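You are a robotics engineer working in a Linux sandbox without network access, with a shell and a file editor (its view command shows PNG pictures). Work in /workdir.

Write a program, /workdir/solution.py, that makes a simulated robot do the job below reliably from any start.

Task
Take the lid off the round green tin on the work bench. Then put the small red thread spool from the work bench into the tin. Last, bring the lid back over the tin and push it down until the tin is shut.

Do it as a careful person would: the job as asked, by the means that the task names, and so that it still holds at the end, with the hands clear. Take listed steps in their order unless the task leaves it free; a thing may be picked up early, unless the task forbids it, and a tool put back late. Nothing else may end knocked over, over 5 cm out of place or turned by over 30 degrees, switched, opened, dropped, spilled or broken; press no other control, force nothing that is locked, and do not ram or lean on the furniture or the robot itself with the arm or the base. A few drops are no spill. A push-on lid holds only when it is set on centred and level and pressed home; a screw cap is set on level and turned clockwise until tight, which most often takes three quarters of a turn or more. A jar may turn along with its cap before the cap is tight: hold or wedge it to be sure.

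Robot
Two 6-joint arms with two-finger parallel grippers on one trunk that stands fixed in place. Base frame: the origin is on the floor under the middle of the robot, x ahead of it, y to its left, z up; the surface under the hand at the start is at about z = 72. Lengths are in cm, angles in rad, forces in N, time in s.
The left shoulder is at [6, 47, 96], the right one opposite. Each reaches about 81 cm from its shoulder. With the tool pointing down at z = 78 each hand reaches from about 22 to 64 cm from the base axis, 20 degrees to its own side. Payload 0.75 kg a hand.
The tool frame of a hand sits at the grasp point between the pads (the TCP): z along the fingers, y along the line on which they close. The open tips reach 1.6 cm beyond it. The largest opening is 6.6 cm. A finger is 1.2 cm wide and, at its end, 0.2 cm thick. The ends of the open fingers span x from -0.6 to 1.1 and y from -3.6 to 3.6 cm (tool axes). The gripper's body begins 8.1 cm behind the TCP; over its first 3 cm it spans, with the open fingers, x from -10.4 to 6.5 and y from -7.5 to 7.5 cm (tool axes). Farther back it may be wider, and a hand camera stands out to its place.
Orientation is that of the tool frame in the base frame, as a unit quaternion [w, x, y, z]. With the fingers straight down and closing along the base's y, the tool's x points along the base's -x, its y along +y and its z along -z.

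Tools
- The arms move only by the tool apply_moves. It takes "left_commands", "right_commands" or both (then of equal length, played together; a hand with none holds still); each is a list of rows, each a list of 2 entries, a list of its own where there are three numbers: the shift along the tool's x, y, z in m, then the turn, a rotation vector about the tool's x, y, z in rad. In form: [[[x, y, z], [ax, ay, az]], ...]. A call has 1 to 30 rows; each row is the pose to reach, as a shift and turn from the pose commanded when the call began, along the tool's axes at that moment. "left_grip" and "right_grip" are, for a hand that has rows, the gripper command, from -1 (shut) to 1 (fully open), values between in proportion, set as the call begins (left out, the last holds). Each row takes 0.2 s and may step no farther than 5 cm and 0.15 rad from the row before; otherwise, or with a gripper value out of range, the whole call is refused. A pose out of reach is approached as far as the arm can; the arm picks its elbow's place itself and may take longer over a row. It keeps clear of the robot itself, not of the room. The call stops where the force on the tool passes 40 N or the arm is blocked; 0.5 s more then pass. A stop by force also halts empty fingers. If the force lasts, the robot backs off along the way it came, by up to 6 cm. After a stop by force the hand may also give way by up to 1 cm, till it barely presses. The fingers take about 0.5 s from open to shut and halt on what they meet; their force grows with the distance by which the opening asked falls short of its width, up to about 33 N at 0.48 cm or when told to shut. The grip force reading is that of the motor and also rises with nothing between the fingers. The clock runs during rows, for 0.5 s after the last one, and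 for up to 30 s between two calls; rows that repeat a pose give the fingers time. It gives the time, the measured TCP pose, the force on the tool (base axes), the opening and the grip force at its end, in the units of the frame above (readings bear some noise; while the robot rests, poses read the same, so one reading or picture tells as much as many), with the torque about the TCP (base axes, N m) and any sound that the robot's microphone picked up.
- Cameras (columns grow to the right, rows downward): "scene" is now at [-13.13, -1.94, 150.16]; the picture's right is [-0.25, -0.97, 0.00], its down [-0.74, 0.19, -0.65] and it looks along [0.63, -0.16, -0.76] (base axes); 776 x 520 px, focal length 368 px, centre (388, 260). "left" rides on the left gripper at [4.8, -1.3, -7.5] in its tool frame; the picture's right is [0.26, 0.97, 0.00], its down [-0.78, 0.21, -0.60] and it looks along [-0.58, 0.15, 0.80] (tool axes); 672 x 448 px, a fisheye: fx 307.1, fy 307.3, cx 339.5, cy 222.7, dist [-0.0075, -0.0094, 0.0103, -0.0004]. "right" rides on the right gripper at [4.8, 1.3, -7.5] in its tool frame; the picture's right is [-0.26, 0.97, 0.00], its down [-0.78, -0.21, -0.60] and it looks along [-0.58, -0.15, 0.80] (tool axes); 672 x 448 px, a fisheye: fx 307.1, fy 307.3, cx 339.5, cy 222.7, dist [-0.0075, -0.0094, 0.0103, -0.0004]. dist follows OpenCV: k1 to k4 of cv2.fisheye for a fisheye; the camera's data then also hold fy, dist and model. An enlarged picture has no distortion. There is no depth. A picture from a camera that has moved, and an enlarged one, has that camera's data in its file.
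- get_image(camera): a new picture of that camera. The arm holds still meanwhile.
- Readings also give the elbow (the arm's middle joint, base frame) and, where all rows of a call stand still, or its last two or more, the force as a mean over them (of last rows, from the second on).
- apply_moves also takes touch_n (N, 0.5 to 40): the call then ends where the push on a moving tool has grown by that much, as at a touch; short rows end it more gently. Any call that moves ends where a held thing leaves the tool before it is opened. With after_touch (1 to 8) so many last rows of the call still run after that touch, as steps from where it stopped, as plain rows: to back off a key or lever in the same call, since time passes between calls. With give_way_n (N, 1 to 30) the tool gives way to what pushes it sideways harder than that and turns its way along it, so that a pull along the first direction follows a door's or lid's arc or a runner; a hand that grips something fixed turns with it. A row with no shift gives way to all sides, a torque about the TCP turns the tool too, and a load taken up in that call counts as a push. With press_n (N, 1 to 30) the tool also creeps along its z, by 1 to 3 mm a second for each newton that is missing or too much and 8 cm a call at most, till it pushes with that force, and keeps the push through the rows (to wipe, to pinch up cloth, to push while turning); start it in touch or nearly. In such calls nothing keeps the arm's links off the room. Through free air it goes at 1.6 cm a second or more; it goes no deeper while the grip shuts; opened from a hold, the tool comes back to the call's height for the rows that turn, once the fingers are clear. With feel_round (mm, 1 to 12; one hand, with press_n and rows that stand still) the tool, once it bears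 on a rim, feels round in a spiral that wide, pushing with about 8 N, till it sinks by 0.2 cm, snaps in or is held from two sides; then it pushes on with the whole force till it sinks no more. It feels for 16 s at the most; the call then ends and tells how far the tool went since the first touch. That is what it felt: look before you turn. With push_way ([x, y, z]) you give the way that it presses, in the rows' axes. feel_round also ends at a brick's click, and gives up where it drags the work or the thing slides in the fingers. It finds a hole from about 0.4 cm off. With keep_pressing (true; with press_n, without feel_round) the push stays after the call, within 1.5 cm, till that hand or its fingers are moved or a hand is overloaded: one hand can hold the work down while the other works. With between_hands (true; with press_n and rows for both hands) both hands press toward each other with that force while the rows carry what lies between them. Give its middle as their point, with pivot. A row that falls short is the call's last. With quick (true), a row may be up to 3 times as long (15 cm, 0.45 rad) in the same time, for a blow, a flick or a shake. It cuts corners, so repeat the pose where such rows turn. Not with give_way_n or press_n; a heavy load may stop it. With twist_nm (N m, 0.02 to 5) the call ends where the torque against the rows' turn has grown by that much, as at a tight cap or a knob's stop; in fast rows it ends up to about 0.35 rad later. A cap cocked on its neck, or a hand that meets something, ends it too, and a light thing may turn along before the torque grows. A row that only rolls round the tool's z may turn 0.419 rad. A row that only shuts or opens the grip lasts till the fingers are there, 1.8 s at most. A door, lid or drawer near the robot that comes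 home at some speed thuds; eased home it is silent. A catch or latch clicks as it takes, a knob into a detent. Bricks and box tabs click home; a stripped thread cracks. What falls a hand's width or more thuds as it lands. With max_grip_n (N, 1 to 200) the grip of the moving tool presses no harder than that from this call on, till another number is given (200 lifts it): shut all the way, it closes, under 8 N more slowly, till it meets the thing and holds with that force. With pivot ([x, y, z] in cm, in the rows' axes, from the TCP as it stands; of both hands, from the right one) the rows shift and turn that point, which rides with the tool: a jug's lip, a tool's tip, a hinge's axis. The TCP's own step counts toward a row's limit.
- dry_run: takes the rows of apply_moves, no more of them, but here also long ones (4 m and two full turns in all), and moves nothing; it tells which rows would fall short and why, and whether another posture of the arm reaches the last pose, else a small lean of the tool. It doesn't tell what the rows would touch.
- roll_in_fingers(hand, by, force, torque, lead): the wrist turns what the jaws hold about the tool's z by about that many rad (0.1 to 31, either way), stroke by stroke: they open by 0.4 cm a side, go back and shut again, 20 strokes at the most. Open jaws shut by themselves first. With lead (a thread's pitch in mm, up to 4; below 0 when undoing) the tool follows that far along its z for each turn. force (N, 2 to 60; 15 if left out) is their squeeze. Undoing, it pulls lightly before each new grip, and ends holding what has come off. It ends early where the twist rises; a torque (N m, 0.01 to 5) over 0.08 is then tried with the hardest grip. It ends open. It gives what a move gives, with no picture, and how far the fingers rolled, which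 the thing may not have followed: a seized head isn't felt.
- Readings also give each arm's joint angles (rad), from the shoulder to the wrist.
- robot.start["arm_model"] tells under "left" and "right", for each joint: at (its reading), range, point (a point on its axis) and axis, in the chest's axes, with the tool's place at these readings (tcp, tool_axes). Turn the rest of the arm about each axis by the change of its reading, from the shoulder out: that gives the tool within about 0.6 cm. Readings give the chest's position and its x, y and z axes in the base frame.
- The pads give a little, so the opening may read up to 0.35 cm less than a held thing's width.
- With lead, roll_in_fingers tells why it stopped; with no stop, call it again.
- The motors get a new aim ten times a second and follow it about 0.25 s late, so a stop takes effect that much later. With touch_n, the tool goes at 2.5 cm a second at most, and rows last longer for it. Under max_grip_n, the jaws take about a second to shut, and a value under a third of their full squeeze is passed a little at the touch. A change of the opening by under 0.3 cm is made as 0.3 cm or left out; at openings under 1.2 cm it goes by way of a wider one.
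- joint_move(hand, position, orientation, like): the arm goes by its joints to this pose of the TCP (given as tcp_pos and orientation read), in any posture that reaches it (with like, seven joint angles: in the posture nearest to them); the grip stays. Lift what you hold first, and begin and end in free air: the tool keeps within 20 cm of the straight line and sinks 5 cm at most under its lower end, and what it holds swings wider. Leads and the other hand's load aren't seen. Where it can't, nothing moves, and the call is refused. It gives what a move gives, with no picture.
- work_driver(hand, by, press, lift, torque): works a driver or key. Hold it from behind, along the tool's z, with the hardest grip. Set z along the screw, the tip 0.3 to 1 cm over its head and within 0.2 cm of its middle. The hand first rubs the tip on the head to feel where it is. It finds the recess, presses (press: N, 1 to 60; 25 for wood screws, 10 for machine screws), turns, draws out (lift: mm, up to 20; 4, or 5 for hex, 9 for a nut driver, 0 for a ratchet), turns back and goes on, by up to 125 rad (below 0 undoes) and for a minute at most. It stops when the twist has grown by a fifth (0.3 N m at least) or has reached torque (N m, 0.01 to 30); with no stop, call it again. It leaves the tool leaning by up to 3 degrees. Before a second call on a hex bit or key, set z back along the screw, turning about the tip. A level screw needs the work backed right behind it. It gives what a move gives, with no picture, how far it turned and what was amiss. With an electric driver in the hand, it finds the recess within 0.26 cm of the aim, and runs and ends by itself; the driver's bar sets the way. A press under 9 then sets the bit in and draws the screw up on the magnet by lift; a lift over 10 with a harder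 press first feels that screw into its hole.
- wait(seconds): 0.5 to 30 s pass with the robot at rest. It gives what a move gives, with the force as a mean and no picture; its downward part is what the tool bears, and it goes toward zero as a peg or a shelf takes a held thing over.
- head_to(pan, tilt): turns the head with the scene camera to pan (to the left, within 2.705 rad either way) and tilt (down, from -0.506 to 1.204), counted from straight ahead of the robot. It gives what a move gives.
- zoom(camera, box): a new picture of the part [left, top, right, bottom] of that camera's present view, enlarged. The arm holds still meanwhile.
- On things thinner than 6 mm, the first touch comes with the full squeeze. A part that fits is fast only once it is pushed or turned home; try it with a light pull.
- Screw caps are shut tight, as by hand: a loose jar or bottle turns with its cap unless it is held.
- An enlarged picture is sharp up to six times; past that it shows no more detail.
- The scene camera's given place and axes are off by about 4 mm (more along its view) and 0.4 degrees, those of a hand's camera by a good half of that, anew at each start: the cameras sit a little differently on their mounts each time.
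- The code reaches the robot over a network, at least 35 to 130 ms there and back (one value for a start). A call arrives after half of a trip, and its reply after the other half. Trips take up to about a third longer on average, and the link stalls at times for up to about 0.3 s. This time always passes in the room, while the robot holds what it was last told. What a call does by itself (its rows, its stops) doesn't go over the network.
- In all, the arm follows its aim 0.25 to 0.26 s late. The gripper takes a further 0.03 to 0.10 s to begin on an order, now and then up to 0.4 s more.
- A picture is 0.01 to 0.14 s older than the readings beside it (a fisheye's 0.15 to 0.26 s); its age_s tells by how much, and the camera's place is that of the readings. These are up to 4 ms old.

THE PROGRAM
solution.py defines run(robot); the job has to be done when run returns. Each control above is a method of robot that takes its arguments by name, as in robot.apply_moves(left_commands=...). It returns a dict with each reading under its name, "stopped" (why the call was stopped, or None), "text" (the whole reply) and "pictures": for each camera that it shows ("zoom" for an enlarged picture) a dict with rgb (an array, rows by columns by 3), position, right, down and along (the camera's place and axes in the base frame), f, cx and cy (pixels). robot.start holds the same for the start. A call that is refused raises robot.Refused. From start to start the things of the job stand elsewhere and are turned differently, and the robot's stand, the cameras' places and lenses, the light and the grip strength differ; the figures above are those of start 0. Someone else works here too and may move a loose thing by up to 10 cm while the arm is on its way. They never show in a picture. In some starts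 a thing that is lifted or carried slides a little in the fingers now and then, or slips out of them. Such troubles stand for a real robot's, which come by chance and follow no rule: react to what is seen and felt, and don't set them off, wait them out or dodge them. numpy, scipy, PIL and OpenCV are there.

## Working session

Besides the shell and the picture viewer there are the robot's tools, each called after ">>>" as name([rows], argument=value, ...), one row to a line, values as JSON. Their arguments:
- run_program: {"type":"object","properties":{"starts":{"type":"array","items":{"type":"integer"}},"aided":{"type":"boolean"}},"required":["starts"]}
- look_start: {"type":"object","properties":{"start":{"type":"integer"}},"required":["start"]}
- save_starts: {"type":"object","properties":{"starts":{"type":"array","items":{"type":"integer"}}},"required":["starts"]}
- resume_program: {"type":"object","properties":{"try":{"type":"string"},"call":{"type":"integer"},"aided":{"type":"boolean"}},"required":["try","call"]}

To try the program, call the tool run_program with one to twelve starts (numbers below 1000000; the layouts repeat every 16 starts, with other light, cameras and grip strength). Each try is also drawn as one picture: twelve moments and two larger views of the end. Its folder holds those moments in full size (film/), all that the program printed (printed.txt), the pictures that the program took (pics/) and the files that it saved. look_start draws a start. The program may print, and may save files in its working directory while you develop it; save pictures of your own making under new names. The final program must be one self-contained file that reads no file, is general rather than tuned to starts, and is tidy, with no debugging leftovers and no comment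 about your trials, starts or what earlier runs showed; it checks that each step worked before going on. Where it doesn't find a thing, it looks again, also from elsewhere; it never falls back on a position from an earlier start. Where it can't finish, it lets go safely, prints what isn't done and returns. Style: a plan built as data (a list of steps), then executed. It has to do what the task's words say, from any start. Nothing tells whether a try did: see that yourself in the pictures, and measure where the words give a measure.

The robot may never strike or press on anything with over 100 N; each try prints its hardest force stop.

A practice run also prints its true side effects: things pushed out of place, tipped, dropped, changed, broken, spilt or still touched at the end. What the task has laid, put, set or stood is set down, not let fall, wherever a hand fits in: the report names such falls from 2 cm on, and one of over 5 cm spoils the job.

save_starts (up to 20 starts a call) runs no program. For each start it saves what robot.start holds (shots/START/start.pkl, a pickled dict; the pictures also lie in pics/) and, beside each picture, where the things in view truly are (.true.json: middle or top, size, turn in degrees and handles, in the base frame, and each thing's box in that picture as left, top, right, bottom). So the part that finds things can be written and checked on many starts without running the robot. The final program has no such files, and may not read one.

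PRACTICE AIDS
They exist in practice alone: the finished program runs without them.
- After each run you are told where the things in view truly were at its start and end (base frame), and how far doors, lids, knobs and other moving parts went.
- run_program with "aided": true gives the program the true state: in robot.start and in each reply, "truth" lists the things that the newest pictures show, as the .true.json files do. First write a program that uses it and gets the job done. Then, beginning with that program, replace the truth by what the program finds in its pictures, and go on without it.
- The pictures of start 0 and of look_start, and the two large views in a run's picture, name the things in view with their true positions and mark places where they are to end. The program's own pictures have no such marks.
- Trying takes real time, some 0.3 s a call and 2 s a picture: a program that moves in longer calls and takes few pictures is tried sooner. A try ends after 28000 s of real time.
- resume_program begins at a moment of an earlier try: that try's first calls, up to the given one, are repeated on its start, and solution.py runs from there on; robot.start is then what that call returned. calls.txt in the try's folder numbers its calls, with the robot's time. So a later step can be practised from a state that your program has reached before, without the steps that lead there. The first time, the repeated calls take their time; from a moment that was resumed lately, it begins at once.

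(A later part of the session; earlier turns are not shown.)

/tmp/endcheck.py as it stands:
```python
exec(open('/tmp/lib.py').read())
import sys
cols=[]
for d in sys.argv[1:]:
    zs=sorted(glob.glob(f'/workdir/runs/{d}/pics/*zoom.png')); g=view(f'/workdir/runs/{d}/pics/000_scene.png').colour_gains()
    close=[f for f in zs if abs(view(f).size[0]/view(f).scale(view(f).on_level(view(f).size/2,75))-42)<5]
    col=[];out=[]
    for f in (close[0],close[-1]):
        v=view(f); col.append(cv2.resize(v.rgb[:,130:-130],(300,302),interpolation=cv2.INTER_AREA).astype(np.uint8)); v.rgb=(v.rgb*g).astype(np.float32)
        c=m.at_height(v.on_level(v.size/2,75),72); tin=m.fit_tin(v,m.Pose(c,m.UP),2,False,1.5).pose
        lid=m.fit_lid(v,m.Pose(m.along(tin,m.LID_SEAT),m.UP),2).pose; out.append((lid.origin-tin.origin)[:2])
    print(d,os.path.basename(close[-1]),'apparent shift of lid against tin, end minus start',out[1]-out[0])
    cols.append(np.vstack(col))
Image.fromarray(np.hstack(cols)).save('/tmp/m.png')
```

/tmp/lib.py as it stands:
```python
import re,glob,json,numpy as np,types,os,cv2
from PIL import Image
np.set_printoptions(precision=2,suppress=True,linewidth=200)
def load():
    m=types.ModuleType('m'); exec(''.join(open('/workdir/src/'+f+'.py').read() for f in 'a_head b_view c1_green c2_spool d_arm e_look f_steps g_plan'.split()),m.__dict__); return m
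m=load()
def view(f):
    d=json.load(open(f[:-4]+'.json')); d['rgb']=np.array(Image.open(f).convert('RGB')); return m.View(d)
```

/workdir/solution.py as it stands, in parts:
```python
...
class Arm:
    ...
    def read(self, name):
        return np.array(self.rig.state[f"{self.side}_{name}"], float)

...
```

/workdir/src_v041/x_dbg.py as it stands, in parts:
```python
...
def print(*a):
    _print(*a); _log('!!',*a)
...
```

>>> run_program(starts=[52109,53118,54127,55136,56145,57154,58163,59172,60181,61190,62199,63208])

```text
start 52109: the program ran to its end; ended at 134 s after 110 calls; force stops 0; side effects: none; picture: runs/042_start52109/film.png
truly, at the start (base frame, cm): biscuit tin middle [40.1, -6.5, 76.2], turned -95.0 degrees; thread spool middle [42.6, 9.5, 74.1], turned -115.0 degrees; lid middle [40.1, -6.5, 80.8], turned -95.0 degrees; long wound shuttle middle [56.4, 15.3, 72.7], turned -93.0 degrees; kitchen scale tare button middle [52.5, -31.1, 73.9], slid to -0.0 (shut 0.0, open 0.2)
truly, at the end (base frame, cm): biscuit tin middle [40.0, -6.5, 76.2], turned -95.0 degrees; thread spool middle [39.6, -5.3, 74.5], turned -133.0 degrees; kitchen scale tare button middle [52.5, -31.1, 73.9], slid to -0.0 (shut 0.0, open 0.2); lid middle [40.0, -6.5, 80.8], turned -94.0 degrees
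truly, parts that move: kitchen scale tare button slides from 0 (shut) to 2 (open) mm: -0 at the start, -0 to -0 on the way, -0 at the end; top left pedestal drawer slides from 0 (shut) to 425 (open) mm: 0 at the start, 0 to 0 on the way, 0 at the end
Trying to put the spool into the tin: the hand's camera does not show the spool.
Done: the spool is in the tin and the tin is shut.

start 53118: the program ran to its end; ended at 154 s after 118 calls; force stops 0; side effects: none; picture: runs/042_start53118/film.png
truly, at the start (base frame, cm): biscuit tin middle [46.5, -7.9, 76.2], turned -84.0 degrees; thread spool middle [46.0, 16.6, 74.1], turned 153.0 degrees; lid middle [46.5, -7.9, 80.8], turned -84.0 degrees; long wound shuttle middle [58.5, 16.5, 72.7], turned -82.0 degrees; kitchen scale tare button middle [63.4, -29.7, 73.9], slid to -0.0 (shut 0.0, open 0.2); weaving comb middle [66.9, 14.7, 72.5], turned -91.0 degrees
truly, at the end (base frame, cm): biscuit tin middle [46.5, -8.1, 76.2], turned -84.0 degrees; thread spool middle [46.2, -8.2, 74.5], turned 118.0 degrees; lid middle [46.5, -8.1, 80.8], turned -83.0 degrees
truly, parts that move: kitchen scale tare button slides from 0 (shut) to 2 (open) mm: -0 at the start, -0 to -0 on the way, -0 at the end; top left pedestal drawer slides from 0 (shut) to 425 (open) mm: 0 at the start, 0 to 0 on the way, 0 at the end; top right pedestal drawer slides from 0 (shut) to 425 (open) mm: 0 at the start, 0 to 0 on the way, 0 at the end; second right pedestal drawer slides from 0 (shut) to 425 (open) mm: 0 at the start, 0 to 0 on the way, 0 at the end; second left pedestal drawer slides from 0 (shut) to 425 (open) mm: 0 at the start, 0 to 0 on the way, 0 at the end
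Done: the spool is in the tin and the tin is shut.

start 54127: the program ran to its end; ended at 145 s after 114 calls; force stops 0; side effects: none; picture: runs/042_start54127/film.png
truly, at the start (base frame, cm): biscuit tin middle [38.6, -4.3, 76.2], turned -89.0 degrees; thread spool middle [29.2, 20.4, 74.1], turned 28.0 degrees; lid middle [38.6, -4.3, 80.8], turned -89.0 degrees; kitchen scale tare button middle [53.6, -27.4, 73.9], slid to -0.0 (shut 0.0, open 0.2); long wound shuttle middle [52.5, 19.1, 72.7], turned -87.0 degrees; kitchen scale middle [62.0, -21.7, 72.9], turned -89.0 degrees; weaving comb middle [60.7, 16.6, 72.5], turned -96.0 degrees
truly, at the end (base frame, cm): biscuit tin middle [38.6, -4.2, 76.2], turned -88.0 degrees; thread spool middle [38.1, -2.9, 74.5], turned 20.0 degrees; kitchen scale tare button middle [53.6, -27.4, 73.9], slid to -0.0 (shut 0.0, open 0.2); lid middle [38.6, -4.2, 80.8], turned -86.0 degrees; threading hook middle [59.5, 39.2, 72.4], turned -77.0 degrees; long wound shuttle middle [52.5, 19.1, 72.7], turned -87.0 degrees
truly, parts that move: kitchen scale tare button slides from 0 (shut) to 2 (open) mm: -0 at the start, -0 to -0 on the way, -0 at the end
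Trying to shut the tin: the lid slipped out of the fingers.
Done: the spool is in the tin and the tin is shut.

start 55136: the program ran to its end; ended at 132 s after 108 calls; force stops 0; side effects: none; picture: runs/042_start55136/film.png
truly, at the start (base frame, cm): biscuit tin middle [38.2, 0.7, 76.2], turned -90.0 degrees; thread spool middle [46.4, 23.2, 74.1], turned 87.0 degrees; lid middle [38.2, 0.7, 80.8], turned -90.0 degrees; long wound shuttle middle [52.5, 23.8, 72.7], turned -88.0 degrees; weaving comb middle [60.7, 21.1, 72.5], turned -97.0 degrees; kitchen scale tare button middle [52.7, -22.7, 73.9], slid to -0.0 (shut 0.0, open 0.2)
truly, at the end (base frame, cm): biscuit tin middle [38.2, 0.8, 76.2], turned -90.0 degrees; thread spool middle [37.8, 1.0, 74.5], turned 60.0 degrees; kitchen scale tare button middle [52.7, -22.7, 73.9], slid to -0.0 (shut 0.0, open 0.2); long wound shuttle middle [52.5, 23.8, 72.7], turned -88.0 degrees; threading hook middle [59.9, 43.7, 72.4], turned -78.0 degrees
truly, parts that move: kitchen scale tare button slides from 0 (shut) to 2 (open) mm: -0 at the start, -0 to -0 on the way, -0 at the end
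Trying to put the spool into the tin: the spool has moved.
Done: the spool is in the tin and the tin is shut.

start 56145: the program ran to its end; ended at 176 s after 136 calls; force stops 0; side effects: none; picture: runs/042_start56145/film.png
truly, at the start (base frame, cm): biscuit tin middle [46.4, -10.2, 76.2], turned -83.0 degrees; thread spool middle [46.2, 10.1, 74.1], turned 159.0 degrees; lid middle [46.4, -10.2, 80.8], turned -83.0 degrees; long wound shuttle middle [58.0, 14.4, 72.7], turned -82.0 degrees; weaving comb middle [66.4, 12.7, 72.5], turned -90.0 degrees; kitchen scale tare button middle [63.5, -31.8, 73.9], slid to -0.0 (shut 0.0, open 0.2)
truly, at the end (base frame, cm): biscuit tin middle [46.2, -10.5, 76.2], turned -83.0 degrees; thread spool middle [45.8, -10.7, 74.5], turned 125.0 degrees; lid middle [46.2, -10.5, 80.8], turned -80.0 degrees
truly, parts that move: kitchen scale tare button slides from 0 (shut) to 2 (open) mm: -0 at the start, -0 to -0 on the way, -0 at the end; top left pedestal drawer slides from 0 (shut) to 425 (open) mm: 0 at the start, 0 to 0 on the way, 0 at the end; top right pedestal drawer slides from 0 (shut) to 425 (open) mm: 0 at the start, 0 to 0 on the way, 0 at the end; second right pedestal drawer slides from 0 (shut) to 425 (open) mm: 0 at the start, 0 to 0 on the way, 0 at the end; second left pedestal drawer slides from 0 (shut) to 425 (open) mm: 0 at the start, 0 to 0 on the way, 0 at the end
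Trying to put the spool into the tin: the hand's camera does not show the spool.
Done: the spool is in the tin and the tin is shut.

start 57154: the program ran to its end; ended at 119 s after 97 calls; force stops 0; side effects: none; picture: runs/042_start57154/film.png
truly, at the start (base frame, cm): biscuit tin middle [39.5, -7.7, 76.2], turned -94.0 degrees; thread spool middle [27.9, 10.6, 74.1], turned -32.0 degrees; lid middle [39.5, -7.7, 80.8], turned -94.0 degrees; kitchen scale tare button middle [52.3, -32.0, 73.9], slid to -0.0 (shut 0.0, open 0.2); long wound shuttle middle [55.5, 14.4, 72.7], turned -92.0 degrees; kitchen scale middle [61.3, -27.1, 72.9], turned -94.0 degrees; weaving comb middle [63.4, 11.1, 72.5], turned -101.0 degrees
truly, at the end (base frame, cm): biscuit tin middle [39.5, -7.6, 76.2], turned -94.0 degrees; thread spool middle [39.7, -1.1, 74.5], turned -57.0 degrees; kitchen scale tare button middle [52.3, -32.0, 73.9], slid to -0.0 (shut 0.0, open 0.2); lid middle [39.5, -7.6, 80.8], turned -93.0 degrees
truly, parts that move: kitchen scale tare button slides from 0 (shut) to 2 (open) mm: -0 at the start, -0 to -0 on the way, -0 at the end; top left pedestal drawer slides from 0 (shut) to 425 (open) mm: 0 at the start, 0 to 0 on the way, 0 at the end
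Done: the spool is in the tin and the tin is shut.

start 58163: the program ran to its end; ended at 128 s after 97 calls; force stops 0; side effects: none; picture: runs/042_start58163/film.png
truly, at the start (base frame, cm): biscuit tin middle [43.5, -0.8, 76.2], turned -84.0 degrees; thread spool middle [45.8, 16.1, 74.1], turned 55.0 degrees; lid middle [43.5, -0.8, 80.8], turned -84.0 degrees; long wound shuttle middle [55.3, 23.6, 72.7], turned -82.0 degrees; weaving comb middle [63.7, 21.9, 72.5], turned -91.0 degrees
truly, at the end (base frame, cm): biscuit tin middle [43.4, -0.7, 76.2], turned -83.0 degrees; thread spool middle [43.0, -0.2, 74.5], turned 39.0 degrees; long wound shuttle middle [55.3, 23.6, 72.7], turned -82.0 degrees
truly, parts that move: kitchen scale tare button slides from 0 (shut) to 2 (open) mm: -0 at the start, -0 to -0 on the way, -0 at the end; top left pedestal drawer slides from 0 (shut) to 425 (open) mm: 0 at the start, 0 to 0 on the way, 0 at the end; second left pedestal drawer slides from 0 (shut) to 425 (open) mm: 0 at the start, 0 to 0 on the way, 0 at the end; top right pedestal drawer slides from 0 (shut) to 425 (open) mm: 0 at the start, 0 to 0 on the way, 0 at the end; second right pedestal drawer slides from 0 (shut) to 425 (open) mm: 0 at the start, 0 to 0 on the way, 0 at the end
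Done: the spool is in the tin and the tin is shut.

start 59172: the program ran to its end; ended at 124 s after 97 calls; force stops 0; side effects: none; picture: runs/042_start59172/film.png
truly, at the start (base frame, cm): biscuit tin middle [40.8, -3.4, 76.2], turned -85.0 degrees; thread spool middle [38.0, 33.0, 74.1], turned 18.0 degrees; lid middle [40.8, -3.4, 80.8], turned -85.0 degrees; long wound shuttle middle [53.4, 20.7, 72.7], turned -84.0 degrees; kitchen scale tare button middle [57.1, -25.7, 73.9], slid to -0.0 (shut 0.0, open 0.2); weaving comb middle [61.8, 18.7, 72.5], turned -92.0 degrees; threading hook middle [59.3, 41.1, 72.4], turned -73.0 degrees; kitchen scale middle [65.2, -19.5, 72.9], turned -85.0 degrees; pick-up stick middle [69.0, 23.4, 72.2], turned -87.0 degrees
truly, at the end (base frame, cm): biscuit tin middle [40.9, -3.5, 76.2], turned -85.0 degrees; thread spool middle [40.7, -2.4, 74.5], turned -12.0 degrees; kitchen scale tare button middle [57.1, -25.7, 73.9], slid to -0.0 (shut 0.0, open 0.2); long wound shuttle middle [53.4, 20.7, 72.7], turned -84.0 degrees; threading hook middle [59.3, 41.1, 72.4], turned -73.0 degrees; lid middle [40.9, -3.5, 80.8], turned -85.0 degrees
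truly, parts that move: kitchen scale tare button slides from 0 (shut) to 2 (open) mm: -0 at the start, -0 to -0 on the way, -0 at the end; top left pedestal drawer slides from 0 (shut) to 425 (open) mm: 0 at the start, 0 to 0 on the way, 0 at the end; top right pedestal drawer slides from 0 (shut) to 425 (open) mm: 0 at the start, 0 to 0 on the way, 0 at the end; second right pedestal drawer slides from 0 (shut) to 425 (open) mm: 0 at the start, 0 to 0 on the way, 0 at the end
Done: the spool is in the tin and the tin is shut.

start 60181: the program ran to its end; ended at 164 s after 132 calls; force stops 0; side effects: none; picture: runs/042_start60181/film.png
truly, at the start (base frame, cm): biscuit tin middle [40.8, -3.9, 76.2], turned -87.0 degrees; thread spool middle [46.3, 19.4, 74.1], turned 44.0 degrees; lid middle [40.8, -3.9, 80.8], turned -87.0 degrees; kitchen scale tare button middle [56.5, -26.5, 73.9], slid to -0.0 (shut 0.0, open 0.2); kitchen scale middle [64.8, -20.6, 72.9], turned -87.0 degrees; long wound shuttle middle [53.9, 19.9, 72.7], turned -85.0 degrees
truly, at the end (base frame, cm): biscuit tin middle [40.9, -4.0, 76.2], turned -87.0 degrees; thread spool middle [40.1, -3.2, 74.5], turned 24.0 degrees; kitchen scale tare button middle [56.5, -26.5, 73.9], slid to -0.0 (shut 0.0, open 0.2); lid middle [40.9, -4.0, 80.8], turned -114.0 degrees; threading hook middle [60.3, 40.2, 72.4], turned -75.0 degrees; long wound shuttle middle [53.9, 19.9, 72.7], turned -85.0 degrees
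truly, parts that move: kitchen scale tare button slides from 0 (shut) to 2 (open) mm: -0 at the start, -0 to -0 on the way, -0 at the end; top left pedestal drawer slides from 0 (shut) to 425 (open) mm: 0 at the start, 0 to 0 on the way, 0 at the end; top right pedestal drawer slides from 0 (shut) to 425 (open) mm: 0 at the start, 0 to 0 on the way, 0 at the end; second right pedestal drawer slides from 0 (shut) to 425 (open) mm: 0 at the start, 0 to 0 on the way, 0 at the end
Trying to shut the tin: the lid slipped out of the fingers.
Trying to shut the tin: the lid slipped out of the fingers.
Done: the spool is in the tin and the tin is shut.

start 61190: the program ran to its end; ended at 117 s after 97 calls; force stops 0; side effects: none; picture: runs/042_start61190/film.png
truly, at the start (base frame, cm): biscuit tin middle [39.5, -7.4, 76.2], turned -87.0 degrees; thread spool middle [35.7, 19.2, 74.1], turned 26.0 degrees; lid middle [39.5, -7.4, 80.8], turned -87.0 degrees; kitchen scale tare button middle [55.0, -30.2, 73.9], slid to -0.0 (shut 0.0, open 0.2); kitchen scale middle [63.3, -24.3, 72.9], turned -87.0 degrees; long wound shuttle middle [52.9, 16.3, 72.7], turned -86.0 degrees
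truly, at the end (base frame, cm): biscuit tin middle [39.5, -7.4, 76.2], turned -87.0 degrees; thread spool middle [38.6, -6.5, 74.5], turned 12.0 degrees; lid middle [39.5, -7.4, 80.8], turned -86.0 degrees; kitchen scale tare button middle [55.0, -30.2, 73.9], slid to -0.0 (shut 0.0, open 0.2); threading hook middle [59.5, 36.5, 72.4], turned -75.0 degrees
truly, parts that move: kitchen scale tare button slides from 0 (shut) to 2 (open) mm: -0 at the start, -0 to -0 on the way, -0 at the end; top right pedestal drawer slides from 0 (shut) to 425 (open) mm: 0 at the start, 0 to 0 on the way, 0 at the end
Done: the spool is in the tin and the tin is shut.

start 62199: the program ran to its end; ended at 175 s after 142 calls; force stops 0; side effects: none; picture: runs/042_start62199/film.png
truly, at the start (base frame, cm): biscuit tin middle [46.3, -7.1, 76.2], turned -91.0 degrees; thread spool middle [36.6, 19.6, 74.1], turned 5.0 degrees; lid middle [46.3, -7.1, 80.8], turned -91.0 degrees; long wound shuttle middle [61.4, 15.5, 72.7], turned -90.0 degrees; kitchen scale tare button middle [60.2, -30.9, 73.9], slid to -0.0 (shut 0.0, open 0.2); weaving comb middle [69.5, 12.6, 72.5], turned -98.0 degrees
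truly, at the end (base frame, cm): biscuit tin middle [46.2, -7.4, 76.2], turned -91.0 degrees; thread spool middle [45.9, -7.9, 74.5], turned -5.0 degrees; lid middle [46.2, -7.4, 80.8], turned -89.0 degrees; kitchen scale tare button middle [60.2, -30.9, 73.9], slid to -0.0 (shut 0.0, open 0.2)
truly, parts that move: kitchen scale tare button slides from 0 (shut) to 2 (open) mm: -0 at the start, -0 to -0 on the way, -0 at the end; top left pedestal drawer slides from 0 (shut) to 425 (open) mm: 0 at the start, 0 to 0 on the way, 0 at the end; second left pedestal drawer slides from 0 (shut) to 425 (open) mm: 0 at the start, 0 to 0 on the way, 0 at the end; top right pedestal drawer slides from 0 (shut) to 425 (open) mm: 0 at the start, 0 to 0 on the way, 0 at the end; second right pedestal drawer slides from 0 (shut) to 425 (open) mm: 0 at the start, 0 to 0 on the way, 0 at the end
Trying to shut the tin: the lid slipped out of the fingers.
Done: the spool is in the tin and the tin is shut.

start 63208: the program ran to its end; ended at 153 s after 122 calls; force stops 0; side effects: none; picture: runs/042_start63208/film.png
truly, at the start (base frame, cm): biscuit tin middle [41.9, -11.7, 76.2], turned -92.0 degrees; thread spool middle [34.6, 12.2, 74.1], turned -22.0 degrees; lid middle [41.9, -11.7, 80.8], turned -92.0 degrees; long wound shuttle middle [57.3, 10.7, 72.7], turned -91.0 degrees; kitchen scale tare button middle [55.3, -35.8, 73.9], slid to -0.0 (shut 0.0, open 0.2); weaving comb middle [65.3, 7.6, 72.5], turned -99.0 degrees
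truly, at the end (base frame, cm): biscuit tin middle [41.9, -11.5, 76.2], turned -93.0 degrees; thread spool middle [41.5, -12.1, 74.5], turned -34.0 degrees; lid middle [41.9, -11.5, 80.8], turned -91.0 degrees; kitchen scale tare button middle [55.3, -35.8, 73.9], slid to -0.0 (shut 0.0, open 0.2)
truly, parts that move: kitchen scale tare button slides from 0 (shut) to 2 (open) mm: -0 at the start, -0 to -0 on the way, -0 at the end; top left pedestal drawer slides from 0 (shut) to 425 (open) mm: 0 at the start, 0 to 0 on the way, 0 at the end; top right pedestal drawer slides from 0 (shut) to 425 (open) mm: 0 at the start, 0 to 0 on the way, 0 at the end
Done: the spool is in the tin and the tin is shut.
```

```bash
cd /workdir && cmp solution.py sol_v041.py && echo same && wc -l solution.py && python3 -c "import ast;ast.parse(open('solution.py').read());print('parses')" && python3 /tmp/endcheck.py 042_start55136 042_start58163
```

```text
same
1367 solution.py
parses
042_start55136 128_zoom.png apparent shift of lid against tin, end minus start [ 0. -0.]
042_start58163 116_zoom.png apparent shift of lid against tin, end minus start [0.   0.01]
```

```bash
cd /workdir && grep -nE "open\(|imwrite|imread|pickle|truth|np\.load|np\.save|\.save\(|DEBUG|debug|start [0-9]" solution.py; echo "---"; grep -n "^import\|^from" solution.py; ls -d */ | head -50
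```

```text
1056:def tin_is_open(job):
---
5:import re
6:from collections import namedtuple
7:from itertools import cycle
9:import cv2
10:import numpy as np
11:from scipy.optimize import least_squares
12:from scipy.spatial.transform import Rotation
pics/
runs/
shots/
src/
src_v022/
src_v028/
src_v034/
src_v037/
src_v041/
start0/
```

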